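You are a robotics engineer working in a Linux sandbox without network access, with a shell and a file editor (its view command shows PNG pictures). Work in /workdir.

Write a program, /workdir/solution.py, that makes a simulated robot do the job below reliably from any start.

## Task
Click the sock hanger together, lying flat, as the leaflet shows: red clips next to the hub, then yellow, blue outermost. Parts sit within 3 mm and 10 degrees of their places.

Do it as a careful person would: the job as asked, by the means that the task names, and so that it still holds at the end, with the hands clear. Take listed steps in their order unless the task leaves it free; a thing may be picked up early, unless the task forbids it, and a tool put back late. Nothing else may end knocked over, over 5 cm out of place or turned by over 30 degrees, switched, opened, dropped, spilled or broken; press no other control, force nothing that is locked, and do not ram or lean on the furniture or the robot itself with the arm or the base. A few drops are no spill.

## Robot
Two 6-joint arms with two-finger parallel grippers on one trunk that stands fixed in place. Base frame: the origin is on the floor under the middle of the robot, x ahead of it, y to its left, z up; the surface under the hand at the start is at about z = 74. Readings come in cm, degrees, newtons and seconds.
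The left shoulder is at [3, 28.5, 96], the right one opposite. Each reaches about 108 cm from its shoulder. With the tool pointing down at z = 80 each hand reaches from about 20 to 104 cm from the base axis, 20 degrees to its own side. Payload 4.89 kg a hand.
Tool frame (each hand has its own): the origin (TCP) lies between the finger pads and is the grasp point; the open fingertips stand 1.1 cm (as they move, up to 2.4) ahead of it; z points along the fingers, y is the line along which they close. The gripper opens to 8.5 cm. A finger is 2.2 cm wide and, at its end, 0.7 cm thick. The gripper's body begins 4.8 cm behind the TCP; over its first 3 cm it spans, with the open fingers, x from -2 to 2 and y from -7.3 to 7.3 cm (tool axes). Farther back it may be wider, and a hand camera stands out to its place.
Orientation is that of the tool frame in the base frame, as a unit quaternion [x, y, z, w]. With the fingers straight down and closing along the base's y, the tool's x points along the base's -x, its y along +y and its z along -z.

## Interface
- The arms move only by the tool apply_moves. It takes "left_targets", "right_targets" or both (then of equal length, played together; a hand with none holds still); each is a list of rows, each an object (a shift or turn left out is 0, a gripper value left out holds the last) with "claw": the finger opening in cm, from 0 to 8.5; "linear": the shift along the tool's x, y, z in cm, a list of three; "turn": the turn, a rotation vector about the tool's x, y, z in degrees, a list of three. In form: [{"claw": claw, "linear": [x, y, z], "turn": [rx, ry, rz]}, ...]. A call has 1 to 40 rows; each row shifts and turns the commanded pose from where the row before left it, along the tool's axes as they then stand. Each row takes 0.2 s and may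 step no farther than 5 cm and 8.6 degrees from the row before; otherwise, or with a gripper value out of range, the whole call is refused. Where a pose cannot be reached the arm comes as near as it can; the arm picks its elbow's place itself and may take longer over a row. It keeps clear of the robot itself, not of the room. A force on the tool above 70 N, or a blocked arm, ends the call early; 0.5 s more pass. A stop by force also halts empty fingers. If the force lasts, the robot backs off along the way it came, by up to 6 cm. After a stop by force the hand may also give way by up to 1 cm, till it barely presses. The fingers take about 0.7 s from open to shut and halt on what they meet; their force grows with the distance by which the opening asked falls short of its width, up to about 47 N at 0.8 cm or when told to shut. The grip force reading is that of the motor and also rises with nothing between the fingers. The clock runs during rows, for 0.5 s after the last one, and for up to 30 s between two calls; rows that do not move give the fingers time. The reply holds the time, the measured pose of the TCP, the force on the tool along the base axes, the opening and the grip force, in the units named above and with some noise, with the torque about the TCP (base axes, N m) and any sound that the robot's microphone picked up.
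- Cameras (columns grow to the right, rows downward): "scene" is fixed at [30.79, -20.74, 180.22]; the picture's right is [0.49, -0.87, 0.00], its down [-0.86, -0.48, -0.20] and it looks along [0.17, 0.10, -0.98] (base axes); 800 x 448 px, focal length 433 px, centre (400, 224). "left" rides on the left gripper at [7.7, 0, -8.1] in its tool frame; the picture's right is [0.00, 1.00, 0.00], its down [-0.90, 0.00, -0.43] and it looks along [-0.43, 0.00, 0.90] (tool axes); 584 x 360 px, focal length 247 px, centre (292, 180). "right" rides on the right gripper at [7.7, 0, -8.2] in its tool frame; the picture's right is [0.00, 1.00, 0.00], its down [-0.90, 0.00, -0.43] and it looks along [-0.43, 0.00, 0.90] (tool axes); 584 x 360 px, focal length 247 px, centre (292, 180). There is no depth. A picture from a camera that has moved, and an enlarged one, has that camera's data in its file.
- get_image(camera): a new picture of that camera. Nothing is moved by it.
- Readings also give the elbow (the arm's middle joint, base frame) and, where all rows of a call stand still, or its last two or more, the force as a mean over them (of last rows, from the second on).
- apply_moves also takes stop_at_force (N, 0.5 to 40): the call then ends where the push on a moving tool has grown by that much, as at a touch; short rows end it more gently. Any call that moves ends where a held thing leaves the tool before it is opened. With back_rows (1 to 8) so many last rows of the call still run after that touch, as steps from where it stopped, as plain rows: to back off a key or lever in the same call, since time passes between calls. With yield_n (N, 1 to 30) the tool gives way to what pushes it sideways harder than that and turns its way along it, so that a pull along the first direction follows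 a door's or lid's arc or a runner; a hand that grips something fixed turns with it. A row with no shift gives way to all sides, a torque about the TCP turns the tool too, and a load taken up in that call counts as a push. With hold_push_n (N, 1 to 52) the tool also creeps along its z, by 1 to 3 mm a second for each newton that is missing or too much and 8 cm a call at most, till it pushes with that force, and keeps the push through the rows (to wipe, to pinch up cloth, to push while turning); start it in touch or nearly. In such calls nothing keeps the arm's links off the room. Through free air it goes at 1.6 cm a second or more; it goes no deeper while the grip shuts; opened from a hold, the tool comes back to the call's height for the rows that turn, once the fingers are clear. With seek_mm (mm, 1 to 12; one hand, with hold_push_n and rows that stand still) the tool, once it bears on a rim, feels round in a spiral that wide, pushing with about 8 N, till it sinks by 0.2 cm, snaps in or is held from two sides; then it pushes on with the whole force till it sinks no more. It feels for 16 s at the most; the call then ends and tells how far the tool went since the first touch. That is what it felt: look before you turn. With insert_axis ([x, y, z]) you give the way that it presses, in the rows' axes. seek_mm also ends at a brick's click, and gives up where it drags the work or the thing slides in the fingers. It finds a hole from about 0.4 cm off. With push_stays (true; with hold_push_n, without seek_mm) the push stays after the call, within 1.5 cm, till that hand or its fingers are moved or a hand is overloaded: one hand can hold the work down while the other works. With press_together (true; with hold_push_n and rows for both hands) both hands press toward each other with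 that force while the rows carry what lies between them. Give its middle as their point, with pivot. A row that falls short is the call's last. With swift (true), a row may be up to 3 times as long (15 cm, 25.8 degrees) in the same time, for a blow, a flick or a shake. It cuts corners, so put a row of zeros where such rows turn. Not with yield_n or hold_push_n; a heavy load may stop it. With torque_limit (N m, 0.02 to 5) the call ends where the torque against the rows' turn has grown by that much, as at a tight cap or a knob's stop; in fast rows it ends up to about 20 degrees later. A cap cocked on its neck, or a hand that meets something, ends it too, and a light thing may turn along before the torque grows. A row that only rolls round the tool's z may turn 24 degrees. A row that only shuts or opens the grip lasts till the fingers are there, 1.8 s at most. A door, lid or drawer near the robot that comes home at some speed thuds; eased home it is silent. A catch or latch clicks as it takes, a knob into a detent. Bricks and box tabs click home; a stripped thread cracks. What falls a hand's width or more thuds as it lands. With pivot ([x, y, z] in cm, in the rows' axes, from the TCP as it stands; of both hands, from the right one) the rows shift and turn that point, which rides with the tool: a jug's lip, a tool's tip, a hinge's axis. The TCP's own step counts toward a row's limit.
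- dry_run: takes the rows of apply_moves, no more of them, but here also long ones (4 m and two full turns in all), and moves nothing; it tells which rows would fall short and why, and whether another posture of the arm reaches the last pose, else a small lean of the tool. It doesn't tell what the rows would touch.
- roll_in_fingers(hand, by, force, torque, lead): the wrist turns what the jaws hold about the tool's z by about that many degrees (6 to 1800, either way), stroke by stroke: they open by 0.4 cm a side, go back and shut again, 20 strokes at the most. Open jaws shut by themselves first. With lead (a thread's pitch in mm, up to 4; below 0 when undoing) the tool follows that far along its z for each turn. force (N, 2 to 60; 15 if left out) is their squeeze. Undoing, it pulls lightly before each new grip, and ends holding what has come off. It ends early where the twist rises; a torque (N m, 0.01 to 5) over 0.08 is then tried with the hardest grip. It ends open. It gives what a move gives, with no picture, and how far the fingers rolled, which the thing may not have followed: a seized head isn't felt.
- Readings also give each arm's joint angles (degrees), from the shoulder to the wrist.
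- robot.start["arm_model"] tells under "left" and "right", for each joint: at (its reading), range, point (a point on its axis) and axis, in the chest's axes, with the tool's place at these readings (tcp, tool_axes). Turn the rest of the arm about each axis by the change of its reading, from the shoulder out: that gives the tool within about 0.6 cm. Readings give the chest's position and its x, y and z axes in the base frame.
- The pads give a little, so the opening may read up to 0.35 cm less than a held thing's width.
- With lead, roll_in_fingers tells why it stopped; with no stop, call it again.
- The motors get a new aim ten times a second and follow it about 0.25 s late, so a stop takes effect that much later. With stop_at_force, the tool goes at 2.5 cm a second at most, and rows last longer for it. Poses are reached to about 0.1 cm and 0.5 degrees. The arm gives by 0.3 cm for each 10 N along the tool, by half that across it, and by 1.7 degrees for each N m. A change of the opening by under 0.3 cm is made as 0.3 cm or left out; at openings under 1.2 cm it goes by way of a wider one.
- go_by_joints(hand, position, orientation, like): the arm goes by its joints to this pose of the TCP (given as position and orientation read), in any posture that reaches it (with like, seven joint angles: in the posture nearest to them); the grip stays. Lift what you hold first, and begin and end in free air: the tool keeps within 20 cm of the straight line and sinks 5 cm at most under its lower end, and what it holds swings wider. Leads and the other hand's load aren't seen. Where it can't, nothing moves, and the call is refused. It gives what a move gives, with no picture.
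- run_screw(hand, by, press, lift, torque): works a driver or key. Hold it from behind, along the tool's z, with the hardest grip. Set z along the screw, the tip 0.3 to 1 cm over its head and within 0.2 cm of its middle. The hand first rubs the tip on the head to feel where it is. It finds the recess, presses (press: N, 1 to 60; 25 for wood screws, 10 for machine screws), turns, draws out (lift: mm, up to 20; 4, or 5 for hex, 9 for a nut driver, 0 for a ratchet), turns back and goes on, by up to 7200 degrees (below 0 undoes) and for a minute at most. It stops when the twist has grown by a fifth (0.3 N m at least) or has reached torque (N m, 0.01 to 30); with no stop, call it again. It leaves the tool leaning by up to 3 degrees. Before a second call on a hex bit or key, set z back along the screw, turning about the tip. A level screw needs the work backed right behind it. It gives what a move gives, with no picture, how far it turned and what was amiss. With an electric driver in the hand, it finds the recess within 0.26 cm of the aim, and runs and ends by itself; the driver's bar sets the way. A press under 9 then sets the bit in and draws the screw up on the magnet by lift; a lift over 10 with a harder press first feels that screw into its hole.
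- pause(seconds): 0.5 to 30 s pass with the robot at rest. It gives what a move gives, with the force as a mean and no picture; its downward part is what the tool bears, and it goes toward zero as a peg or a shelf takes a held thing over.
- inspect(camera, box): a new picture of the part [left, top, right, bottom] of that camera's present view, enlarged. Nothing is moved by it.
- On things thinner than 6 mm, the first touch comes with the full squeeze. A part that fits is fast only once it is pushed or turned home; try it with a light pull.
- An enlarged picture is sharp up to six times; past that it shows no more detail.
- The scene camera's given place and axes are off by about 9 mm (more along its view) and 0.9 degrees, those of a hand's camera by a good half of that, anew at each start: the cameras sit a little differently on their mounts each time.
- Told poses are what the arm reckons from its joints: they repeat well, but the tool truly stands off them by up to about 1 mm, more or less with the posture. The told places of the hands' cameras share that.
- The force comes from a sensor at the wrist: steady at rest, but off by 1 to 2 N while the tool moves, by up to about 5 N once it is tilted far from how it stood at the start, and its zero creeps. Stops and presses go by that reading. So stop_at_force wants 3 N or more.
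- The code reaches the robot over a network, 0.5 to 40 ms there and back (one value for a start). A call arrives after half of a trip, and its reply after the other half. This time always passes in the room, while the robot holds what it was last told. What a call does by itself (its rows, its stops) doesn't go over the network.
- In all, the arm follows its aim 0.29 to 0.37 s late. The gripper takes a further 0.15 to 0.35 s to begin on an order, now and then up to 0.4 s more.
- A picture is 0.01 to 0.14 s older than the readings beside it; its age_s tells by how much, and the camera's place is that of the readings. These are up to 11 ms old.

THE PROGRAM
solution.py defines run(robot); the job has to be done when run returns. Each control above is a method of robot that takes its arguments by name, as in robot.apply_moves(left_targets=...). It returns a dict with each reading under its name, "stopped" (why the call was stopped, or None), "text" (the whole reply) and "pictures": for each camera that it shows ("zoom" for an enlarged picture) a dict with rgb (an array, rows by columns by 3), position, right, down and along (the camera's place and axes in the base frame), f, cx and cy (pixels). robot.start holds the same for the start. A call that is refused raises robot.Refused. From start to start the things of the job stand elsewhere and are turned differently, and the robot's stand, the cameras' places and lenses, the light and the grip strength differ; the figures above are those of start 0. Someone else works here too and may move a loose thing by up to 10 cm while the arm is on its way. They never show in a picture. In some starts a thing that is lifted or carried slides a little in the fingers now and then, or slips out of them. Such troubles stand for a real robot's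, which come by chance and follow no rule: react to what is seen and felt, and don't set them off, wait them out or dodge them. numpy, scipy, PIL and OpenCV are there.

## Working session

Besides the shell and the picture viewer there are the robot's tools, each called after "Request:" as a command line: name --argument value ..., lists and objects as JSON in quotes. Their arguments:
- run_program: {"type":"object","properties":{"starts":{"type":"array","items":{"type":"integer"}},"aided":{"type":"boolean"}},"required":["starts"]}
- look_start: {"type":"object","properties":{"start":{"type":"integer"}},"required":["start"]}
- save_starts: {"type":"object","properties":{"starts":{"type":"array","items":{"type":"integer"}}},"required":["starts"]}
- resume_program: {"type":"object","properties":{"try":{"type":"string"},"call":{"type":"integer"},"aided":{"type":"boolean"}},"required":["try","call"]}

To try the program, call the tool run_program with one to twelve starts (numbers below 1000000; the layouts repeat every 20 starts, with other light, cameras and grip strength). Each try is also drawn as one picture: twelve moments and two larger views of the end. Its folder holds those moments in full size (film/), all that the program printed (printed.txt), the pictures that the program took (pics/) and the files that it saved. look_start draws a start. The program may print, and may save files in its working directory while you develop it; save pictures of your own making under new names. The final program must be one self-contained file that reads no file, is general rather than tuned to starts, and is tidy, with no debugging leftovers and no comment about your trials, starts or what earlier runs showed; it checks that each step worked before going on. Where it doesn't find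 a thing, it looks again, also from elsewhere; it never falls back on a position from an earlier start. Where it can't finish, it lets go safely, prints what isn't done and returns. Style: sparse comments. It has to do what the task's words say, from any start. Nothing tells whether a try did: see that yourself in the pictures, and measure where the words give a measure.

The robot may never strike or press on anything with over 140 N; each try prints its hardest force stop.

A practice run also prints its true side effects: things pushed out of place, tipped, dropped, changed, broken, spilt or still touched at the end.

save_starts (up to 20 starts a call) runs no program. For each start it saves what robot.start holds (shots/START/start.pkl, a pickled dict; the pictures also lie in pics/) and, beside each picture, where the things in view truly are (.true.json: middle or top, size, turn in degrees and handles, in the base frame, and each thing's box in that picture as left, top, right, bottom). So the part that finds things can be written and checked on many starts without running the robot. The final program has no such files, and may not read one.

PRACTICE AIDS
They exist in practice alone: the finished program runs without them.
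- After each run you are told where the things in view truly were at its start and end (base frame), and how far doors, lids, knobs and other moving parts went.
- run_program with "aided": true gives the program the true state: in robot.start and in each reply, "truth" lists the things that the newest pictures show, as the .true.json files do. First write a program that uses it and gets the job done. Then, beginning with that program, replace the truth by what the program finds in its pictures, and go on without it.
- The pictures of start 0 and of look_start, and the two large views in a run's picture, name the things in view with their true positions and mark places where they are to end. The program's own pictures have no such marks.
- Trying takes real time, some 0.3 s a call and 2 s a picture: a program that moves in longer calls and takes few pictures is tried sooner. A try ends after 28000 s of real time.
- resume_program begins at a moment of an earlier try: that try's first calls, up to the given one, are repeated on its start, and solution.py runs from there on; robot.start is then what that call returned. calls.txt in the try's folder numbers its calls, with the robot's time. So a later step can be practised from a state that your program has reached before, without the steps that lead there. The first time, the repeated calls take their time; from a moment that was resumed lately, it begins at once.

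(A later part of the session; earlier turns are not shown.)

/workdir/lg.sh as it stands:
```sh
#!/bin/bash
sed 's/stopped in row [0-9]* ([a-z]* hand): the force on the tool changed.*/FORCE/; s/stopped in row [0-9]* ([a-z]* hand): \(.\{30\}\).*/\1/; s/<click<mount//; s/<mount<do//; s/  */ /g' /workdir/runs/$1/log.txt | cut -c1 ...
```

Request:
run_program --starts '[15,19,22,24,27,6,40,43,45,48,51,53]'

```text
start 15: the program ran to its end; ended at 885 s after 476 calls; force stops 0; side effects: none; picture: runs/016_start15/film.png
truly, at the start (base frame, cm): hanger hub middle [47.1, -0.5, 75.0], turned -83.0 degrees; left hanger arm middle [45.8, 36.3, 75.2], turned 2.0 degrees; right hanger arm middle [45.6, 30.9, 75.2], turned 2.0 degrees; hanger hook middle [51.9, 25.2, 75.2], turned -88.0 degrees; hub cover middle [38.4, 24.9, 75.0], turned -88.0 degrees; red sock clip middle [55.7, -26.3, 75.1], turned -86.0 degrees; yellow sock clip middle [43.5, -37.6, 75.1], turned -86.0 degrees; blue sock clip middle [43.1, -32.4, 75.1], turned -86.0 degrees; red sock clip middle [56.5, -36.6, 75.1], turned -86.0 degrees; yellow sock clip middle [42.7, -27.2, 75.1], turned -86.0 degrees; blue sock clip middle [56.1, -31.4, 75.1], turned -86.0 degrees; grey arm tray middle [45.8, 30.3, 74.5], turned -88.0 degrees; sock hanger leaflet middle [77.7, -9.2, 87.3], turned -84.0 degrees; grey clip tray middle [48.4, -32.0, 74.5], turned -86.0 degrees
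truly, at the end (base frame, cm): hanger hub middle [47.4, -0.5, 75.1], turned -84.0 degrees; left hanger arm middle [46.1, 8.8, 74.7], turned -84.0 degrees; right hanger arm middle [48.3, -9.9, 74.7], turned -83.0 degrees; hanger hook middle [54.2, 0.2, 74.7], turned -84.0 degrees; hub cover middle [47.4, -0.5, 76.0], turned -81.0 degrees; red sock clip middle [44.4, -8.1, 74.6], turned -83.0 degrees; yellow sock clip middle [42.3, 10.6, 74.6], turned -84.0 degrees; blue sock clip middle [41.9, 15.1, 74.6], turned -84.0 degrees; red sock clip middle [42.8, 6.1, 74.6], turned -84.0 degrees; yellow sock clip middle [45.0, -12.5, 74.6], turned -82.0 degrees; blue sock clip middle [45.6, -17.0, 74.6], turned -82.0 degrees; grey clip tray middle [48.4, -32.0, 74.5], turned -86.0 degrees; grey arm tray middle [45.8, 30.3, 74.5], turned -88.0 degrees
Trying again: the right arm slipped out
Trying again: the left arm slipped out
Trying again: the hook slipped out
Trying again: the cover slipped out
Trying again: the red clip of the left arm slipped out
Trying again: the red clip of the left arm is not where it was
Trying again: the red clip of the left arm is not where it was
Trying again: the red clip of the left arm is not where it was
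Trying again: the red clip of the left arm is not where it was
Trying again: the red clip of the left arm is not where it was
Trying again: the red clip of the left arm is not where it was
Trying again: the red clip of the left arm is not where it was
Trying again: the red clip of the left arm is not where it was
Trying again: the red clip of the left arm is not where it was
Trying again: the yellow clip of the left arm slipped out
Trying again: the fingers did not get the yellow clip of the left arm
Trying again: the fingers did not get the yellow clip of the left arm
Trying again: the fingers did not get the yellow clip of the left arm
Trying again: the fingers did not get the yellow clip of the left arm
Trying again: the yellow clip of the left arm needs another grip
Trying again: the blue clip of the right arm slipped out
Trying again: the blue clip of the left arm slipped out
Trying again: the blue clip of the left arm did not click
The hanger is clicked together.

start 19: the program ran to its end; ended at 1095 s after 649 calls; force stops 0; side effects: none; picture: runs/016_start19/film.png
truly, at the start (base frame, cm): hanger hub middle [67.2, 5.4, 75.0], turned -76.0 degrees; left hanger arm middle [60.6, 45.6, 75.2], turned -3.0 degrees; right hanger arm middle [59.9, 40.2, 75.2], turned -3.0 degrees; hanger hook middle [65.7, 34.1, 75.2], turned -93.0 degrees; hub cover middle [55.2, 33.6, 75.0], turned 154.0 degrees; red sock clip middle [68.3, -17.8, 75.1], turned -89.0 degrees; yellow sock clip middle [55.6, -28.4, 75.1], turned -89.0 degrees; blue sock clip middle [55.4, -23.2, 75.1], turned -89.0 degrees; red sock clip middle [68.6, -28.1, 75.1], turned -89.0 degrees; yellow sock clip middle [55.3, -18.0, 75.1], turned -89.0 degrees; blue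 sock clip middle [68.4, -22.9, 75.1], turned -89.0 degrees; grey clip tray middle [60.7, -23.1, 74.5], turned -89.0 degrees; grey arm tray middle [60.0, 39.7, 74.5], turned -93.0 degrees; sock hanger leaflet middle [90.8, 8.5, 87.3], turned -77.0 degrees
truly, at the end (base frame, cm): hanger hub middle [64.0, 8.3, 75.0], turned -71.0 degrees; left hanger arm middle [60.7, 17.1, 74.7], turned -71.0 degrees; right hanger arm middle [66.9, -0.6, 74.7], turned -70.0 degrees; hanger hook middle [70.4, 10.5, 74.7], turned -71.0 degrees; hub cover middle [64.0, 8.3, 76.0], turned 59.0 degrees; red sock clip middle [62.7, 0.3, 74.6], turned -70.0 degrees; yellow sock clip middle [56.5, 18.0, 74.6], turned -71.0 degrees; blue sock clip middle [65.7, -8.1, 74.6], turned -71.0 degrees; red sock clip middle [58.0, 13.7, 74.6], turned -70.0 degrees; yellow sock clip middle [64.2, -3.9, 74.6], turned -70.0 degrees; blue sock clip middle [55.0, 22.3, 74.6], turned -71.0 degrees; grey arm tray middle [60.0, 39.7, 74.5], turned -93.0 degrees; grey clip tray middle [60.7, -23.1, 74.5], turned -89.0 degrees
Trying again: the right arm slipped out
Trying again: the left arm slipped out
Trying again: the hook slipped out
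Trying again: the cover slipped out
Trying again: the red clip of the right arm slipped out
Trying again: the red clip of the right arm slipped out
Trying again: the fingers did not get the red clip of the right arm
Trying again: the fingers did not get the red clip of the right arm
Trying again: the red clip of the right arm did not click
Trying again: the fingers did not get the red clip of the right arm
Trying again: the fingers did not get the red clip of the right arm
Trying again: the red clip of the right arm did not click
Trying again: the red clip of the right arm did not click
Trying again: the fingers did not get the red clip of the right arm
Trying again: the fingers did not get the red clip of the right arm
Trying again: the red clip of the right arm needs another grip
Trying again: the red clip of the right arm needs another grip
Trying again: the red clip of the right arm needs another grip
Trying again: the red clip of the right arm needs another grip
Trying again: the red clip of the left arm slipped out
Trying again: the red clip of the left arm needs another grip
Trying again: the yellow clip of the left arm slipped out
Trying again: the blue clip of the right arm slipped out
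Trying again: the blue clip of the right arm needs another grip
Trying again: the blue clip of the right arm slipped out
Trying again: the blue clip of the right arm needs another grip
Trying again: the blue clip of the right arm needs another grip
Trying again: the blue clip of the right arm needs another grip
The hanger is clicked together.

start 22: the program ran to its end; ended at 670 s after 381 calls; force stops 0; side effects: none; picture: runs/016_start22/film.png
truly, at the start (base frame, cm): hanger hub middle [49.7, 11.0, 75.0], turned -77.0 degrees; left hanger arm middle [45.2, 45.7, 75.2], turned 2.0 degrees; right hanger arm middle [44.9, 40.3, 75.2], turned 2.0 degrees; hanger hook middle [51.3, 34.6, 75.2], turned -88.0 degrees; hub cover middle [37.8, 34.3, 75.0], turned -88.0 degrees; red sock clip middle [52.7, -19.3, 75.1], turned -93.0 degrees; yellow sock clip middle [39.2, -29.0, 75.1], turned -93.0 degrees; blue sock clip middle [39.5, -23.8, 75.1], turned -93.0 degrees; red sock clip middle [52.2, -29.7, 75.1], turned -93.0 degrees; yellow sock clip middle [39.7, -18.6, 75.1], turned -93.0 degrees; blue sock clip middle [52.5, -24.5, 75.1], turned -93.0 degrees; grey clip tray middle [44.7, -24.1, 74.5], turned -93.0 degrees; grey arm tray middle [45.2, 39.7, 74.5], turned -88.0 degrees; sock hanger leaflet middle [75.6, 6.3, 87.3], turned -81.0 degrees
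truly, at the end (base frame, cm): hanger hub middle [48.0, 11.0, 75.1], turned -62.0 degrees; left hanger arm middle [43.2, 19.1, 74.7], turned -61.0 degrees; right hanger arm middle [52.2, 2.6, 74.7], turned -62.0 degrees; hanger hook middle [54.0, 14.3, 74.7], turned -62.0 degrees; hub cover middle [48.0, 11.0, 76.0], turned 111.0 degrees; red sock clip middle [47.9, 3.0, 74.6], turned -62.0 degrees; yellow sock clip middle [39.0, 19.3, 74.6], turned -61.0 degrees; blue sock clip middle [36.8, 23.2, 74.6], turned -61.0 degrees; red sock clip middle [41.2, 15.3, 74.6], turned -61.0 degrees; yellow sock clip middle [50.0, -1.0, 74.6], turned -62.0 degrees; blue sock clip middle [52.2, -5.0, 74.6], turned -62.0 degrees; grey arm tray middle [45.2, 39.7, 74.5], turned -88.0 degrees; grey clip tray middle [44.7, -24.1, 74.5], turned -93.0 degrees
Trying again: the right arm slipped out
Trying again: the left arm is not where it was
Trying again: the left arm slipped out
Trying again: the hook slipped out
Trying again: the hook slipped out
Trying again: the cover slipped out
Trying again: the red clip of the right arm slipped out
Trying again: the yellow clip of the right arm slipped out
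Trying again: the yellow clip of the left arm slipped out
Trying again: the yellow clip of the left arm needs another grip
The hanger is clicked together.

start 24: the program ran to its end; ended at 883 s after 491 calls; force stops 0; side effects: none; picture: runs/016_start24/film.png
truly, at the start (base frame, cm): hanger hub middle [63.5, 6.3, 75.0], turned -87.0 degrees; left hanger arm middle [65.5, 46.2, 75.2], turned -2.0 degrees; right hanger arm middle [65.0, 40.8, 75.2], turned -2.0 degrees; hanger hook middle [71.0, 34.8, 75.2], turned -92.0 degrees; hub cover middle [57.5, 35.2, 75.0], turned -92.0 degrees; red sock clip middle [69.7, -17.9, 75.1], turned -92.0 degrees; yellow sock clip middle [56.3, -27.7, 75.1], turned -92.0 degrees; blue sock clip middle [56.5, -22.5, 75.1], turned -92.0 degrees; red sock clip middle [69.3, -28.3, 75.1], turned -92.0 degrees; yellow sock clip middle [56.8, -17.3, 75.1], turned -92.0 degrees; blue sock clip middle [69.5, -23.1, 75.1], turned -92.0 degrees; grey clip tray middle [61.8, -22.7, 74.5], turned -92.0 degrees; grey arm tray middle [65.2, 40.2, 74.5], turned -92.0 degrees
truly, at the end (base frame, cm): hanger hub middle [63.1, 9.9, 75.1], turned -76.0 degrees; left hanger arm middle [60.6, 19.0, 74.7], turned -76.0 degrees; right hanger arm middle [65.1, 0.8, 74.7], turned -76.0 degrees; hanger hook middle [69.7, 11.6, 74.7], turned -76.0 degrees; hub cover middle [63.1, 9.9, 76.0], turned -149.0 degrees; red sock clip middle [61.0, 2.1, 74.6], turned -76.0 degrees; yellow sock clip middle [62.1, -2.3, 74.6], turned -76.0 degrees; blue sock clip middle [55.5, 24.7, 74.6], turned -76.0 degrees; red sock clip middle [57.6, 15.9, 74.6], turned -76.0 degrees; yellow sock clip middle [56.6, 20.3, 74.6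], turned -76.0 degrees; blue sock clip middle [63.2, -6.6, 74.6], turned -76.0 degrees; grey arm tray middle [65.2, 40.2, 74.5], turned -92.0 degrees
Trying again: the right arm slipped out
Trying again: the left arm slipped out
Trying again: the hook slipped out
Trying again: the cover slipped out
Trying again: the red clip of the right arm slipped out
Trying again: the red clip of the left arm needs another grip
Trying again: the red clip of the left arm slipped out
Trying again: the red clip of the left arm needs another grip
Trying again: the yellow clip of the left arm slipped out
Trying again: the yellow clip of the left arm needs another grip
Trying again: the yellow clip of the left arm needs another grip
Trying again: the yellow clip of the left arm slipped out
Trying again: the blue clip of the left arm slipped out
The hanger is clicked together.

start 27: the program ran to its end; ended at 707 s after 383 calls; force stops 0; side effects: none; picture: runs/016_start27/film.png
truly, at the start (base frame, cm): hanger hub middle [46.9, 2.3, 75.0], turned -110.0 degrees; left hanger arm middle [45.3, 41.2, 75.2], turned -3.0 degrees; right hanger arm middle [44.7, 35.8, 75.2], turned -3.0 degrees; hanger hook middle [50.5, 29.6, 75.2], turned -93.0 degrees; hub cover middle [37.1, 30.4, 75.0], turned -93.0 degrees; red sock clip middle [55.8, -21.5, 75.1], turned -82.0 degrees; yellow sock clip middle [44.3, -33.6, 75.1], turned -82.0 degrees; blue sock clip middle [43.6, -28.4, 75.1], turned -82.0 degrees; red sock clip middle [57.2, -31.8, 75.1], turned -82.0 degrees; yellow sock clip middle [42.9, -23.3, 75.1], turned -82.0 degrees; blue sock clip middle [56.5, -26.7, 75.1], turned -82.0 degrees; sock hanger leaflet middle [71.3, 7.4, 87.3], turned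 -89.0 degrees; grey clip tray middle [48.8, -27.7, 74.5], turned -82.0 degrees; grey arm tray middle [44.8, 35.2, 74.5], turned -93.0 degrees
truly, at the end (base frame, cm): hanger hub middle [43.0, 3.7, 75.1], turned -103.0 degrees; left hanger arm middle [44.9, 12.9, 74.7], turned -104.0 degrees; right hanger arm middle [40.6, -5.4, 74.7], turned -103.0 degrees; hanger hook middle [49.7, 2.1, 74.7], turned -103.0 degrees; hub cover middle [43.0, 3.7, 76.0], turned 18.0 degrees; red sock clip middle [37.6, -2.3, 74.6], turned -104.0 degrees; yellow sock clip middle [41.9, 15.8, 74.6], turned -103.0 degrees; blue sock clip middle [43.0, 20.2, 74.6], turned -104.0 degrees; red sock clip middle [40.9, 11.5, 74.6], turned -104.0 degrees; yellow sock clip middle [36.6, -6.7, 74.6], turned -104.0 degrees; blue sock clip middle [35.5, -11.1, 74.6], turned -103.0 degrees; grey arm tray middle [44.8, 35.2, 74.5], turned -93.0 degrees; grey clip tray middle [48.8, -27.8, 74.5], turned -82.0 degrees
Trying again: the right arm slipped out
Trying again: the right arm is not where it was
Trying again: the left arm slipped out
Trying again: the hook slipped out
Trying again: the cover slipped out
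Trying again: the cover slipped out
Trying again: the yellow clip of the right arm slipped out
Trying again: the fingers did not get the yellow clip of the right arm
Trying again: the yellow clip of the right arm needs another grip
Trying again: the yellow clip of the left arm slipped out
Trying again: the blue clip of the right arm slipped out
The hanger is clicked together.

start 6: the program ran to its end; ended at 579 s after 337 calls; force stops 0; side effects: none; picture: runs/016_start6/film.png
truly, at the start (base frame, cm): hanger hub middle [64.8, -0.3, 75.0], turned -109.0 degrees; left hanger arm middle [60.2, 36.2, 75.2], turned 2.0 degrees; right hanger arm middle [60.0, 30.8, 75.2], turned 2.0 degrees; hanger hook middle [66.3, 25.1, 75.2], turned -88.0 degrees; hub cover middle [52.2, 24.0, 75.0], turned -47.0 degrees; red sock clip middle [66.5, -27.1, 75.1], turned -89.0 degrees; yellow sock clip middle [53.7, -37.6, 75.1], turned -89.0 degrees; blue sock clip middle [53.6, -32.4, 75.1], turned -89.0 degrees; red sock clip middle [66.7, -37.5, 75.1], turned -89.0 degrees; yellow sock clip middle [53.5, -27.2, 75.1], turned -89.0 degrees; blue sock clip middle [66.6, -32.3, 75.1], turned -89.0 degrees; grey clip tray middle [58.9, -32.4, 74.5], turned -89.0 degrees; grey arm tray middle [60.2, 30.2, 74.5], turned -88.0 degrees; sock hanger leaflet middle [87.8, -5.5, 87.3], turned -83.0 degrees
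truly, at the end (base frame, cm): hanger hub middle [61.0, -1.1, 75.1], turned -115.0 degrees; left hanger arm middle [64.9, 7.5, 74.7], turned -116.0 degrees; right hanger arm middle [56.7, -9.4, 74.7], turned -115.0 degrees; hanger hook middle [67.2, -4.0, 74.7], turned -115.0 degrees; hub cover middle [61.0, -1.1, 76.0], turned -72.0 degrees; red sock clip middle [54.4, -5.8, 74.6], turned -115.0 degrees; yellow sock clip middle [62.6, 11.1, 74.6], turned -116.0 degrees; blue sock clip middle [64.6, 15.1, 74.6], turned -116.0 degrees; red sock clip middle [60.6, 7.0, 74.6], turned -116.0 degrees; yellow sock clip middle [52.5, -9.8, 74.6], turned -116.0 degrees; blue sock clip middle [50.6, -13.9, 74.6], turned -115.0 degrees; grey clip tray middle [58.9, -32.4, 74.5], turned -89.0 degrees; grey arm tray middle [60.2, 30.2, 74.5], turned -88.0 degrees
Trying again: the right arm needs another grip
Trying again: the blue clip of the right arm did not click
The hanger is clicked together.

start 40: the program ran to its end; ended at 396 s after 239 calls; force stops 0; side effects: none; picture: runs/016_start40/film.png
truly, at the start (base frame, cm): hanger hub middle [60.3, -6.0, 75.0], turned -111.0 degrees; left hanger arm middle [57.4, 31.4, 75.2], turned 7.0 degrees; right hanger arm middle [57.6, 26.0, 75.2], turned 7.0 degrees; hanger hook middle [64.5, 20.9, 75.2], turned -83.0 degrees; hub cover middle [51.1, 19.4, 75.0], turned -83.0 degrees; red sock clip middle [64.3, -32.1, 75.1], turned -85.0 degrees; yellow sock clip middle [52.2, -43.5, 75.1], turned -85.0 degrees; blue sock clip middle [51.7, -38.3, 75.1], turned -85.0 degrees; red sock clip middle [65.1, -42.5, 75.1], turned -85.0 degrees; yellow sock clip middle [51.3, -33.1, 75.1], turned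 -85.0 degrees; blue sock clip middle [64.7, -37.3, 75.1], turned -85.0 degrees; grey clip tray middle [57.0, -37.9, 74.5], turned -85.0 degrees; grey arm tray middle [57.9, 25.5, 74.5], turned -83.0 degrees; sock hanger leaflet middle [89.4, -2.8, 87.3], turned -85.0 degrees
truly, at the end (base frame, cm): hanger hub middle [60.5, -5.6, 75.1], turned -112.0 degrees; left hanger arm middle [63.7, 3.2, 74.7], turned -111.0 degrees; right hanger arm middle [56.8, -14.3, 74.7], turned -112.0 degrees; hanger hook middle [66.9, -8.2, 74.7], turned -112.0 degrees; hub cover middle [60.5, -5.6, 76.0], turned -106.0 degrees; red sock clip middle [54.3, -10.8, 74.6], turned -112.0 degrees; yellow sock clip middle [61.1, 6.6, 74.6], turned -111.0 degrees; blue sock clip middle [50.9, -19.1, 74.6], turned -112.0 degrees; red sock clip middle [59.5, 2.4, 74.6], turned -111.0 degrees; yellow sock clip middle [52.6, -15.0, 74.6], turned -112.0 degrees; blue sock clip middle [62.8, 10.8, 74.6], turned -111.0 degrees; grey clip tray middle [57.0, -37.9, 74.5], turned -85.0 degrees; grey arm tray middle [57.9, 25.5, 74.5], turned -83.0 degrees
Trying again: the left arm is not where it was
The hanger is clicked together.

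start 43: the program ran to its end; ended at 407 s after 248 calls; force stops 0; side effects: none; picture: runs/016_start43/film.png
truly, at the start (base frame, cm): hanger hub middle [56.1, 5.8, 75.0], turned -95.0 degrees; left hanger arm middle [51.7, 46.0, 75.2], turned 0.0 degrees; right hanger arm middle [51.3, 40.6, 75.2], turned 0.0 degrees; hanger hook middle [57.4, 34.7, 75.2], turned -90.0 degrees; hub cover middle [44.0, 34.8, 75.0], turned -90.0 degrees; red sock clip middle [59.2, -17.3, 75.1], turned -91.0 degrees; yellow sock clip middle [46.1, -27.4, 75.1], turned -91.0 degrees; blue sock clip middle [46.1, -22.2, 75.1], turned -91.0 degrees; red sock clip middle [59.0, -27.7, 75.1], turned -91.0 degrees; yellow sock clip middle [46.2, -17.0, 75.1], turned -91.0 degrees; blue sock clip middle [59.1, -22.5, 75.1], turned -91.0 degrees; grey clip tray middle [51.4, -22.3, 74.5], turned -91.0 degrees; grey arm tray middle [51.5, 40.0, 74.5], turned -90.0 degrees; sock hanger leaflet middle [82.7, 3.5, 87.3], turned -91.0 degrees
truly, at the end (base frame, cm): hanger hub middle [54.3, 8.9, 75.1], turned -97.0 degrees; left hanger arm middle [55.2, 18.3, 74.7], turned -97.0 degrees; right hanger arm middle [53.1, -0.4, 74.7], turned -95.0 degrees; hanger hook middle [61.1, 8.2, 74.7], turned -97.0 degrees; red sock clip middle [49.7, 2.2, 74.6], turned -95.0 degrees; yellow sock clip middle [51.9, 20.9, 74.6], turned -97.0 degrees; blue sock clip middle [48.9, -6.7, 74.6], turned -96.0 degrees; red sock clip middle [51.3, 16.5, 74.6], turned -97.0 degrees; yellow sock clip middle [49.3, -2.2, 74.6], turned -95.0 degrees; blue sock clip middle [52.5, 25.4, 74.6], turned -97.0 degrees; grey arm tray middle [51.5, 40.0, 74.5], turned -90.0 degrees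; grey clip tray middle [51.4, -22.3, 74.5], turned -91.0 degrees
Trying again: the yellow clip of the right arm is not where it was
The hanger is clicked together.

start 45: the program ran to its end; ended at 397 s after 246 calls; force stops 0; side effects: none; picture: runs/016_start45/film.png
truly, at the start (base frame, cm): hanger hub middle [65.9, 0.1, 75.0], turned -104.0 degrees; left hanger arm middle [60.8, 36.0, 75.2], turned 3.0 degrees; right hanger arm middle [60.7, 30.6, 75.2], turned 3.0 degrees; hanger hook middle [67.1, 25.1, 75.2], turned -87.0 degrees; hub cover middle [53.7, 24.5, 75.0], turned -87.0 degrees; red sock clip middle [67.5, -29.0, 75.1], turned -90.0 degrees; yellow sock clip middle [54.5, -39.4, 75.1], turned -90.0 degrees; blue sock clip middle [54.5, -34.2, 75.1], turned -90.0 degrees; red sock clip middle [67.5, -39.4, 75.1], turned -90.0 degrees; yellow sock clip middle [54.5, -29.0, 75.1], turned -90.0 degrees; blue sock clip middle [67.5, -34.2, 75.1], turned -90.0 degrees; grey clip tray middle [59.8, -34.2, 74.5], turned -90.0 degrees; grey arm tray middle [60.9, 30.1, 74.5], turned -87.0 degrees; sock hanger leaflet middle [86.2, -4.0, 87.3], turned -89.0 degrees
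truly, at the end (base frame, cm): hanger hub middle [59.1, -1.2, 75.1], turned -104.0 degrees; left hanger arm middle [61.1, 8.0, 74.7], turned -104.0 degrees; right hanger arm middle [56.6, -10.3, 74.7], turned -104.0 degrees; hanger hook middle [65.7, -3.0, 74.7], turned -105.0 degrees; hub cover middle [59.1, -1.2, 76.0], turned -100.0 degrees; red sock clip middle [53.6, -7.2, 74.6], turned -104.0 degrees; yellow sock clip middle [58.1, 11.0, 74.6], turned -104.0 degrees; blue sock clip middle [59.2, 15.3, 74.6], turned -104.0 degrees; red sock clip middle [57.0, 6.6, 74.6], turned -104.0 degrees; yellow sock clip middle [52.5, -11.6, 74.6], turned -104.0 degrees; blue sock clip middle [51.5, -15.9, 74.6], turned -104.0 degrees; grey clip tray middle [59.8, -34.2, 74.5], turned -90.0 degrees; grey arm tray middle [60.9, 30.1, 74.5], turned -87.0 degrees
The hanger is clicked together.

start 48: the program ran to its end; ended at 411 s after 243 calls; force stops 0; side effects: none; picture: runs/016_start48/film.png
truly, at the start (base frame, cm): hanger hub middle [60.7, -8.9, 75.0], turned -95.0 degrees; left hanger arm middle [55.9, 31.3, 75.2], turned 5.0 degrees; right hanger arm middle [56.0, 25.9, 75.2], turned 5.0 degrees; hanger hook middle [63.2, 19.9, 75.2], turned 88.0 degrees; hub cover middle [49.2, 19.5, 75.0], turned -85.0 degrees; red sock clip middle [63.9, -34.0, 75.1], turned -92.0 degrees; yellow sock clip middle [50.6, -44.0, 75.1], turned -92.0 degrees; blue sock clip middle [50.8, -38.8, 75.1], turned -92.0 degrees; red sock clip middle [63.6, -44.4, 75.1], turned -92.0 degrees; yellow sock clip middle [50.9, -33.6, 75.1], turned -92.0 degrees; blue sock clip middle [63.7, -39.2, 75.1], turned -92.0 degrees; grey arm tray middle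 [56.2, 25.4, 74.5], turned -85.0 degrees; grey clip tray middle [56.0, -38.9, 74.5], turned -92.0 degrees; sock hanger leaflet middle [86.0, -0.9, 87.3], turned -84.0 degrees
truly, at the end (base frame, cm): hanger hub middle [59.0, -8.2, 75.1], turned -101.0 degrees; left hanger arm middle [60.6, 1.0, 74.7], turned -101.0 degrees; right hanger arm middle [56.9, -17.4, 74.7], turned -101.0 degrees; hanger hook middle [65.7, -9.5, 74.7], turned -101.0 degrees; hub cover middle [59.0, -8.2, 76.0], turned 170.0 degrees; red sock clip middle [53.8, -14.5, 74.6], turned -101.0 degrees; yellow sock clip middle [57.4, 3.9, 74.6], turned -101.0 degrees; blue sock clip middle [52.1, -23.3, 74.6], turned -101.0 degrees; red sock clip middle [56.6, -0.5, 74.6], turned -101.0 degrees; yellow sock clip middle [52.9, -18.9, 74.6], turned -101.0 degrees; blue sock clip middle [58.3, 8.3, 74.6], turned -101.0 degrees; grey clip tray middle [56.0, -38.9, 74.5], turned -92.0 degrees; grey arm tray middle [56.2, 25.3, 74.5], turned -85.0 degrees
Trying again: the hub is not where it was
The hanger is clicked together.

start 51: the program ran to its end; ended at 372 s after 225 calls; force stops 0; side effects: none; picture: runs/016_start51/film.png
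truly, at the start (base frame, cm): hanger hub middle [58.0, -7.5, 75.0], turned -103.0 degrees; left hanger arm middle [57.7, 31.1, 75.2], turned 1.0 degrees; right hanger arm middle [57.4, 25.7, 75.2], turned 1.0 degrees; hanger hook middle [63.7, 20.0, 75.2], turned -89.0 degrees; hub cover middle [49.0, 18.7, 75.0], turned -160.0 degrees; red sock clip middle [65.0, -31.6, 75.1], turned -81.0 degrees; yellow sock clip middle [53.9, -43.9, 75.1], turned -81.0 degrees; blue sock clip middle [53.0, -38.8, 75.1], turned -81.0 degrees; red sock clip middle [66.7, -41.9, 75.1], turned -81.0 degrees; yellow sock clip middle [52.2, -33.7, 75.1], turned -81.0 degrees; blue sock clip middle [65.9, -36.7, 75.1], turned -81.0 degrees; grey clip tray middle [58.2, -38.0, 74.5], turned -81.0 degrees; grey arm tray middle [57.6, 25.2, 74.5], turned -89.0 degrees; sock hanger leaflet middle [86.8, 0.4, 87.3], turned -82.0 degrees
truly, at the end (base frame, cm): hanger hub middle [58.2, -7.2, 75.1], turned -103.0 degrees; left hanger arm middle [60.1, 2.0, 74.7], turned -103.0 degrees; right hanger arm middle [55.9, -16.4, 74.7], turned -103.0 degrees; hanger hook middle [64.8, -8.8, 74.7], turned -103.0 degrees; hub cover middle [58.2, -7.2, 76.0], turned -174.0 degrees; red sock clip middle [52.8, -13.3, 74.6], turned -103.0 degrees; yellow sock clip middle [57.1, 4.9, 74.6], turned -103.0 degrees; blue sock clip middle [50.9, -22.1, 74.6], turned -103.0 degrees; red sock clip middle [56.0, 0.6, 74.6], turned -104.0 degrees; yellow sock clip middle [51.8, -17.7, 74.6], turned -103.0 degrees; blue sock clip middle [58.1, 9.3, 74.6], turned -104.0 degrees; grey clip tray middle [58.2, -38.0, 74.5], turned -81.0 degrees; grey arm tray middle [57.6, 25.2, 74.5], turned -89.0 degrees
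The hanger is clicked together.

start 53: the program ran to its end; ended at 497 s after 293 calls; force stops 0; side effects: none; picture: runs/016_start53/film.png
truly, at the start (base frame, cm): hanger hub middle [71.5, 2.2, 75.0], turned -72.0 degrees; left hanger arm middle [67.8, 40.8, 75.2], turned -1.0 degrees; right hanger arm middle [67.3, 35.4, 75.2], turned -1.0 degrees; hanger hook middle [73.4, 29.5, 75.2], turned -91.0 degrees; hub cover middle [60.0, 29.8, 75.0], turned -91.0 degrees; red sock clip middle [71.8, -21.3, 75.1], turned -86.0 degrees; yellow sock clip middle [59.6, -32.6, 75.1], turned -86.0 degrees; blue sock clip middle [59.2, -27.4, 75.1], turned -86.0 degrees; red sock clip middle [72.6, -31.7, 75.1], turned -86.0 degrees; yellow sock clip middle [58.9, -22.2, 75.1], turned -86.0 degrees; blue sock clip middle [72.2, -26.5, 75.1], turned -86.0 degrees; grey clip tray middle [64.5, -27.0, 74.5], turned -86.0 degrees; grey arm tray middle [67.5, 34.9, 74.5], turned -91.0 degrees
truly, at the end (base frame, cm): hanger hub middle [62.7, 3.7, 75.1], turned -79.0 degrees; left hanger arm middle [60.6, 12.9, 74.7], turned -79.0 degrees; right hanger arm middle [64.2, -5.6, 74.7], turned -79.0 degrees; hanger hook middle [69.4, 5.0, 74.7], turned -79.0 degrees; hub cover middle [62.7, 3.7, 76.0], turned -110.0 degrees; red sock clip middle [57.5, 9.9, 74.6], turned -79.0 degrees; yellow sock clip middle [56.6, 14.3, 74.6], turned -78.0 degrees; blue sock clip middle [61.9, -12.9, 74.6], turned -79.0 degrees; red sock clip middle [60.2, -4.0, 74.6], turned -80.0 degrees; yellow sock clip middle [61.1, -8.4, 74.6], turned -79.0 degrees; blue sock clip middle [55.8, 18.7, 74.6], turned -79.0 degrees; grey arm tray middle [67.5, 34.9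, 74.5], turned -91.0 degrees; grey clip tray middle [64.5, -27.0, 74.5], turned -86.0 degrees
Trying again: the hub is not where it was
Trying again: the left arm slipped out
Trying again: the hook slipped out
The hanger is clicked together.
```

View /workdir/runs/016_start43/film.png

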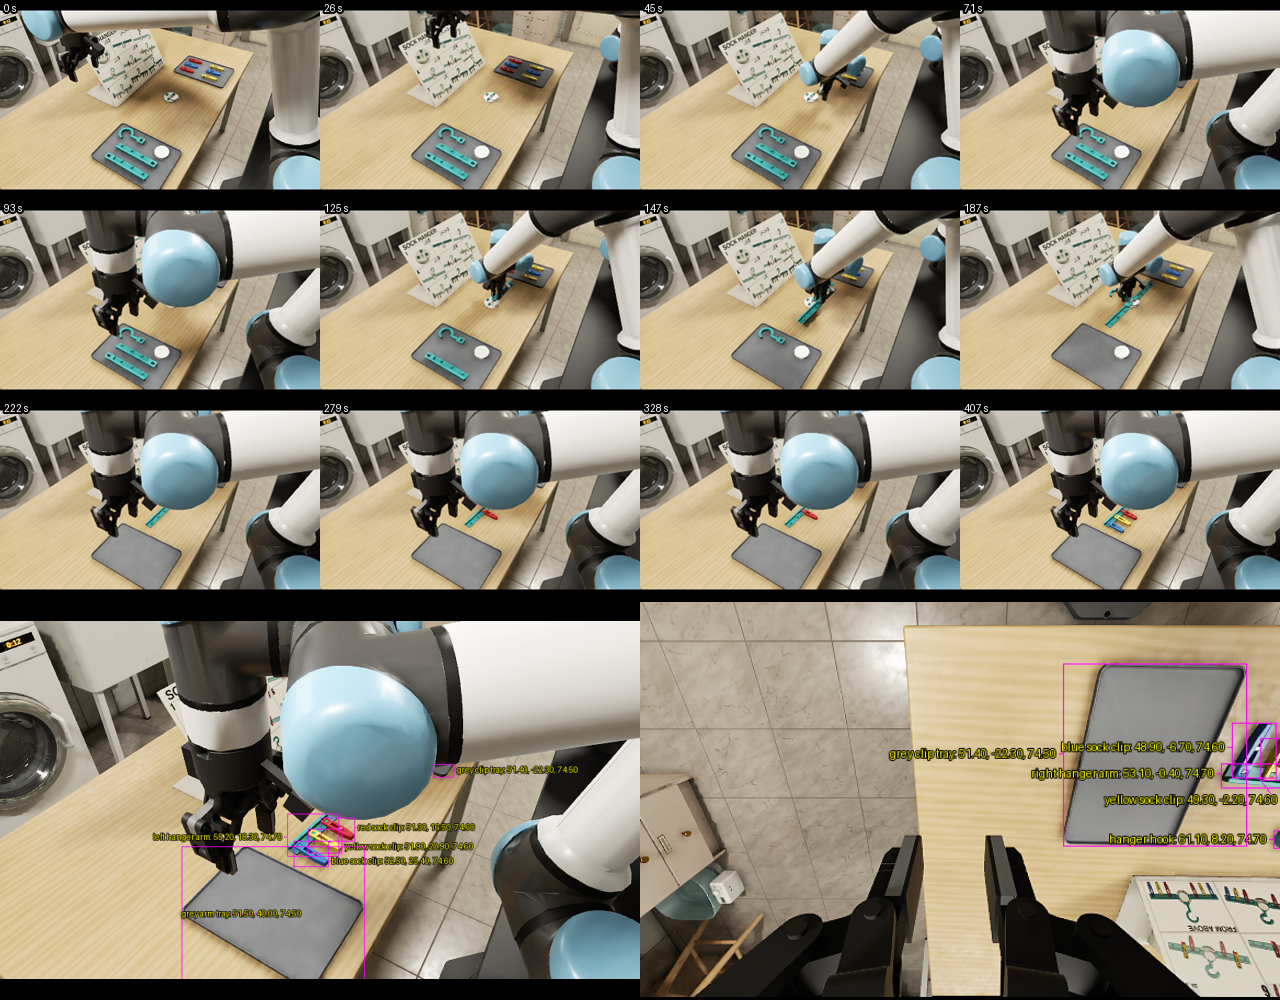

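```bash
cd /workdir && for s in 15 19 22 24 27; do echo == $s; W=160 ./lg.sh 016_start$s | awk '/ measure /{sc=$0; sub(/.*score /,"",sc); sub(/ .*/,"",sc); if(sc>=best){best=sc; cand=$0}} /travel<pick/{best=0} /move<pick/{last=cand; if(want){print "AFTER",last; want=0}} /feel<put_down<put_aside/{print "BEFORE",last; print $0; want=1}' | sed 's/moved \[[^]]*\]//; s/ov[0-9]* measure//; s/feel<put_down<put_aside//'; done; W=160 ./lg.sh 016_start15 | awk '/SABOTAGE dropped red clip of the left/{f=1} f' | grep -v -E 'recognise clip score 0.[0-6]|let_go|travel' | head -22
```

```text
== 15
BEFORE   clip score 0.95 n 292  at [ 47.09 -34.3 74.49] yaw -72.6 tilt 0.3
 t682 r  [36.66 -5.47 75.59] yaw 105 miss [ 0.09 -0.03 1.53] F [-0.1 -0.3 0.9] w 7.85 FORCE
AFTER   clip score 0.99 n 223  at [39.67 -4.63 73.99] yaw -75.0 tilt 0.0
== 19
BEFORE   clip score 0.79 n 224  at [65.08 1.29 73.99] yaw -69.5 tilt 0.0
 t591 l  [54.24 2.09 76.73] yaw 15 miss [-0.02 -0.06 1.7 ] F [0.3 0. 1.6] w 1.8 FORCE
AFTER   clip score 0.84 n 290  at [57.52 3.05 75.08] yaw -155.2 tilt 179.5
BEFORE   clip score 0.84 n 290  at [57.52 3.05 75.08] yaw -155.2 tilt 179.5
 t625 l  [55.91 -7.07 76.13] yaw 60 miss [0.06 0.02 2.26] F [ 2.4 -1.1 0.6] w 7.84 FORCE
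AFTER   clip score 0.88 n 194  at [52.93 -5.52 75.31] yaw 67.9 tilt 90.5
BEFORE   clip score 0.88 n 194  at [52.93 -5.52 75.31] yaw 67.9 tilt 90.5
 t661 r  [58.31 -1.69 77.03] yaw 30 miss [ 0.12 -0.02 1.4 ] F [ 1.9 -0.3 1.9] w 1.21 FORCE
AFTER   clip score 0.95 n 241  at [56.33 -4.49 73.96] yaw 120.3 tilt 0.3
BEFORE   clip score 0.95 n 241  at [56.33 -4.49 73.96] yaw 120.3 tilt 0.3
 t690 r  [55.57 -5.94 76.96] yaw 180 miss [0.04 0.04 1.5 ] F [-0.9 -0.4 0.2] w 1.8 FORCE
AFTER   clip score 0.96 n 222  at [56.16 -5.97 73.96] yaw -90.0 tilt 0.1
BEFORE   clip score 0.86 n 166  at [ 71.2 -20.84 75.66] yaw -104.8 tilt 90.7
 t765 r  [54.25 1.84 77.2 ] yaw 30 miss [-0. 0.07 1.55] F [-0.8 0.4 -0.1] w 1.21 FORCE
AFTER   clip score 0.91 n 223  at [56.03 4.52 73.98] yaw -59.9 tilt 0.1
BEFORE   clip score 0.90 n 284  at [ 66.29 -20.85 75.59] yaw -28.2 tilt 179.6
 t922 r  [ 85.97 -29.62 76.16] yaw 90 miss [0.01 0.01 2.24] F [1. 0.1 7.9] w 7.84 FORCE
AFTER   clip score 0.84 n 207  at [ 89.35 -28.69 75.18] yaw -87.0 tilt 88.0
BEFORE   clip score 0.84 n 207  at [ 89.35 -28.69 75.18] yaw -87.0 tilt 88.0
 t949 r  [ 83.29 -25.61 77.32] yaw 0 miss [ 0.03 -0.13 1.7 ] F [ 3.2 -0.7 1.6] w 0.0 FORCE
AFTER   clip score 0.89 n 291  at [ 86.49 -32.64 75.08] yaw -41.3 tilt 179.5
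BEFORE   clip score 0.89 n 291  at [ 86.49 -32.64 75.08] yaw -41.3 tilt 179.5
 t976 r  [ 86.02 -29.46 76.09] yaw 90 miss [0.04 0.09 2.18] F [ 4.4 -0.5 1.6] w 7.84 FORCE
AFTER   clip score 0.87 n 173  at [ 89.23 -28.83 74.79] yaw -92.2 tilt 90.4
BEFORE   clip score 0.87 n 173  at [ 89.23 -28.83 74.79] yaw -92.2 tilt 90.4
 t1003 r  [ 82.89 -24.42 77.59] yaw 12 miss [0. 0.07 1.9 ] F [ 2.5 -0.6 1.2] w 1.21 FORCE
AFTER   clip score 0.84 n 176  at [ 86.47 -26.3 75.14] yaw -71.1 tilt 90.7
BEFORE   clip score 0.84 n 176  at [ 86.47 -26.3 75.14] yaw -71.1 tilt 90.7
 t1029 r  [ 83.1 -25.61 77.07] yaw -0 miss [-0.02 -0.07 1.43] F [ 2.6 -1. 2. ] w 1.21 FORCE
AFTER   clip score 0.98 n 222  at [ 86.12 -27.01 73.96] yaw -90.9 tilt 0.0
== 22
BEFORE   clip score 0.88 n 163  at [ 44.23 -15.5 75.68] yaw -90.9 tilt 90.8
 t558 r  [37.9 7.98 77.1 ] yaw 44 miss [-0.04 -0.03 1.49] F [-0.1 -1.7 0.9] w 1.2 FORCE
AFTER   clip score 0.95 n 222  at [41.12 9.03 73.94] yaw -45.8 tilt 0.1
== 24
BEFORE   clip score 0.87 n 180  at [ 69.49 -10.74 75.03] yaw -86.9 tilt 90.0
 t463 r  [52.77 1.76 77. ] yaw 29 miss [ 0.12 -0.05 1.34] F [3.4 1.4 0.2] w 1.2 FORCE
AFTER   clip score 0.95 n 223  at [54.81 4.55 73.99] yaw -60.5 tilt 0.1
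BEFORE   clip score 0.89 n 288  at [62.33 14.12 76.79] yaw 108.0 tilt 166.0
 t525 l  [52.91 -2.72 77.25] yaw 59 miss [-0. 0.02 3.34] F [1. 3.2 0.5] w 7.84 FORCE
AFTER   clip score 0.95 n 223  at [50.42 -0.44 73.97] yaw 72.9 tilt 0.1
BEFORE   clip score 0.91 n 292  at [ 60.34 -11.73 75.09] yaw 148.6 tilt 179.8
 t656 r  [ 56.1 -36.35 76.11] yaw -90 miss [-0.01 0.08 2.18] F [ 3.9 -0.5 1.9] w 7.84 FORCE
AFTER   clip score 0.81 n 185  at [ 52.83 -36.88 75.06] yaw 87.8 tilt 90.2
BEFORE   clip score 0.81 n 185  at [ 52.83 -36.88 75.06] yaw 87.8 tilt 90.2
 t686 r  [5.175e+01 6.000e-02 7.724e+01] yaw 31 miss [ 0. -0.05 1.62] F [2.6 1.2 0.9] w 1.2 FORCE
AFTER   clip score 0.96 n 242  at [48.48 -0.26 73.97] yaw 121.9 tilt 0.2
== 27
BEFORE   clip score 0.86 n 184  at [ 44.95 -16.98 75.26] yaw -86.9 tilt 90.0
 t534 r  [ 49.73 -10.59 77.18] yaw 28 miss [0.01 0.02 1.56] F [ 0.6 -0.9 1.5] w 1.19 FORCE
AFTER   clip score 0.95 n 223  at [ 53.29 -10.62 73.95] yaw -62.9 tilt 0.1
SABOTAGE dropped red clip of the left arm at 0.53
>>> Trying again: the red clip of the left arm slipped out
 ov125 recognise clip score 0.74 n 246 moved [-0.11 0.46 -0.12 | -4.4 -2.1 1.7] at [ 55.12 -16.39 73.91] yaw -88.1 tilt 14.5
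 ov140 recognise clip score 0.77 n 242 moved [0.16 0.23 0.09 | -2.4 -1.4 -1.9] at [ 55.09 -16.34 75.46] yaw 109.3 tilt 172.4
 ov180 measure clip score 0.26 n 117 moved [-0.28 0.25 0.00 | 0.0 0.0 -16.9] at [ 55.04 -16.69 74.5 ] yaw 92.4 tilt 0.0
 ov181 measure clip score 0.36 n 111 moved [-0.09 0.04 -0.00 | 0.0 0.0 -25.4] at [ 55.18 -16.44 74. ] yaw 83.9 tilt 0.0
 ov182 measure clip score 0.64 n 278 moved [0.03 -0.10 0.34 | 7.3 -1.4 2.5] at [ 55.04 -16.32 74.95] yaw 113.0 tilt 164.9
>>> Trying again: the red clip of the left arm is not where it was
 ov185 recognise clip score 0.72 n 246 moved [-0.10 0.45 -0.06 | -3.9 -2.6 1.6] at [ 55.11 -16.4 73.97] yaw -88.2 tilt 14.0
 ov199 recognise clip score 0.73 n 241 moved [0.16 0.44 -0.09 | 3.8 -1.2 -2.0] at [ 55.26 -16.34 75.55] yaw 126.3 tilt 176.0
 ov200 recognise clip score 0.76 n 240 moved [0.16 0.23 0.09 | -2.0 -1.3 -1.9] at [ 55.09 -16.34 75.46] yaw 105.7 tilt 171.9
 ov240 measure clip score 0.28 n 115 moved [-0.30 0.23 0.00 | 0.0 0.0 -14.7] at [ 55.04 -16.69 74.5 ] yaw 91.0 tilt 0.0
 ov241 measure clip score 0.38 n 109 moved [-0.10 0.02 -0.00 | 0.0 0.0 -21.8] at [ 55.18 -16.45 74. ] yaw 83.9 tilt 0.0
 ov242 measure clip score 0.62 n 278 moved [0.02 -0.09 0.34 | 6.3 -1.7 2.8] at [ 55.04 -16.33 74.95] yaw 114.4 tilt 165.4
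>>> Trying again: the red clip of the left arm is not where it was
 ov245 recognise clip score 0.73 n 246 moved [-0.12 0.45 -0.06 | -3.9 -2.5 1.6] at [ 55.11 -16.38 73.97] yaw -88.1 tilt 14.0
 ov259 recognise clip score 0.73 n 240 moved [0.18 0.44 -0.09 | 3.7 -1.3 -2.0] at [ 55.27 -16.32 75.55] yaw 127.4 tilt 176.1
 ov260 recognise clip score 0.77 n 241 moved [0.17 0.21 0.05 | -1.8 -1.9 -2.0] at [ 55.07 -16.33 75.5 ] yaw 114.2 tilt 171.7
 ov300 measure clip score 0.34 n 116 moved [-0.27 0.26 0.00 | -0.0 0.0 -21.6] at [ 55.05 -16.68 74.5 ] yaw 92.6 tilt 0.0
 ov301 measure clip score 0.27 n 116 moved [-0.09 0.08 -0.00 | 0.0 0.0 -21.5] at [ 55.14 -16.44 74. ] yaw 92.7 tilt 0.0
 ov302 measure clip score 0.64 n 278 moved [0.04 -0.07 0.36 | 6.7 -0.9 2.5] at [ 55.05 -16.31 74.94] yaw 112.6 tilt 164.9
>>> Trying again: the red clip of the left arm is not where it was
```

```bash
cd /workdir && ls -la . dev && cat mk.sh && wc -l dev/*.py && ls runs | tail -20
```

```text
.:
total 108
drwxr-xr-x  8 agent agent  4096 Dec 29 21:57 .
drwxr-xr-x 22 root  root   4096 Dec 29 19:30 ..
drwxr-xr-x  2 agent agent  4096 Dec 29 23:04 __pycache__
-rwxr-xr-x  1 agent agent   260 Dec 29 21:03 ctx.sh
drwxr-xr-x  2 agent agent  4096 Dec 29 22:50 dev
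-rwxr-xr-x  1 agent agent   243 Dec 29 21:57 lg.sh
-rwxr-xr-x  1 agent agent   272 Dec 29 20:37 mk.sh
drwxr-xr-x  2 agent agent  4096 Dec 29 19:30 pics
drwxr-xr-x 71 agent agent  4096 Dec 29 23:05 runs
drwxr-xr-x 22 agent agent  4096 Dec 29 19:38 shots
-rw-r--r--  1 agent agent 64462 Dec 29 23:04 solution.py
drwxr-xr-x  3 agent agent  4096 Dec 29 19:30 start0

dev:
total 200
drwxr-xr-x 2 agent agent  4096 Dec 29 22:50 .
drwxr-xr-x 8 agent agent  4096 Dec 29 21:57 ..
-rw-r--r-- 1 agent agent  9724 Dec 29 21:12 a_geom.py
-rw-r--r-- 1 agent agent 13247 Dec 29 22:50 b_vis.py
-rw-r--r-- 1 agent agent  2101 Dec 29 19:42 base.py
-rw-r--r-- 1 agent agent  1613 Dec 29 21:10 bias.py
-rw-r--r-- 1 agent agent  4887 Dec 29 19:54 bundle.py
-rw-r--r-- 1 agent agent  6505 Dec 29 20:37 c_hand.py
-rw-r--r-- 1 agent agent 29423 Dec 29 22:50 d_job.py
-rw-r--r-- 1 agent agent 23197 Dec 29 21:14 d_job_v1.bak
-rw-r--r-- 1 agent agent  3366 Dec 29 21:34 dbg.py
-rw-r--r-- 1 agent agent   965 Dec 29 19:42 e1.py
-rw-r--r-- 1 agent agent  1754 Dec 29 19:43 e2.py
-rw-r--r-- 1 agent agent  1006 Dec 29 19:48 e3.py
-rw-r--r-- 1 agent agent  1437 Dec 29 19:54 e4.py
-rw-r--r-- 1 agent agent  4664 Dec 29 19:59 e5.py
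-rw-r--r-- 1 agent agent   426 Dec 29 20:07 e6.py
-rw-r--r-- 1 agent agent   188 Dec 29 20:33 e7.py
-rw-r--r-- 1 agent agent   321 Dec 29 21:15 ed.py
-rw-r--r-- 1 agent agent   371 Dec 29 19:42 mont.py
-rw-r--r-- 1 agent agent  1698 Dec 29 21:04 off.py
-rw-r--r-- 1 agent agent  2352 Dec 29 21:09 refine.py
-rw-r--r-- 1 agent agent   362 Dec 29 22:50 resume.py
-rw-r--r-- 1 agent agent  2130 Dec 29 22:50 sab.py
-rw-r--r-- 1 agent agent   906 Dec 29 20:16 t_col.py
-rw-r--r-- 1 agent agent  1201 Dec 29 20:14 t_plan.py
-rw-r--r-- 1 agent agent  1632 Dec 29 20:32 t_spot.py
-rw-r--r-- 1 agent agent  9233 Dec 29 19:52 vis0.py
#!/bin/bash
cd /workdir
if [ "$1" = final ]; then cat dev/a_geom.py dev/b_vis.py dev/c_hand.py dev/d_job.py > solution.py
else cat dev/a_geom.py dev/b_vis.py dev/c_hand.py dev/d_job.py dev/dbg.py $@ > solution.py; fi
python3 -m py_compile solution.py && wc -l solution.py
   246 dev/a_geom.py
   255 dev/b_vis.py
    39 dev/base.py
    26 dev/bias.py
    72 dev/bundle.py
   138 dev/c_hand.py
   580 dev/d_job.py
    67 dev/dbg.py
    23 dev/e1.py
    42 dev/e2.py
    22 dev/e3.py
    28 dev/e4.py
    71 dev/e5.py
     8 dev/e6.py
     3 dev/e7.py
     5 dev/ed.py
     8 dev/mont.py
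    27 dev/off.py
    45 dev/refine.py
    11 dev/resume.py
    43 dev/sab.py
    16 dev/t_col.py
    25 dev/t_plan.py
    24 dev/t_spot.py
   161 dev/vis0.py
  1985 total
014_start22
014_start24
014_start27
014_start4
014_start6
014_start7
014_start9
015_start15
016_start15
016_start19
016_start22
016_start24
016_start27
016_start40
016_start43
016_start45
016_start48
016_start51
016_start53
016_start6
```

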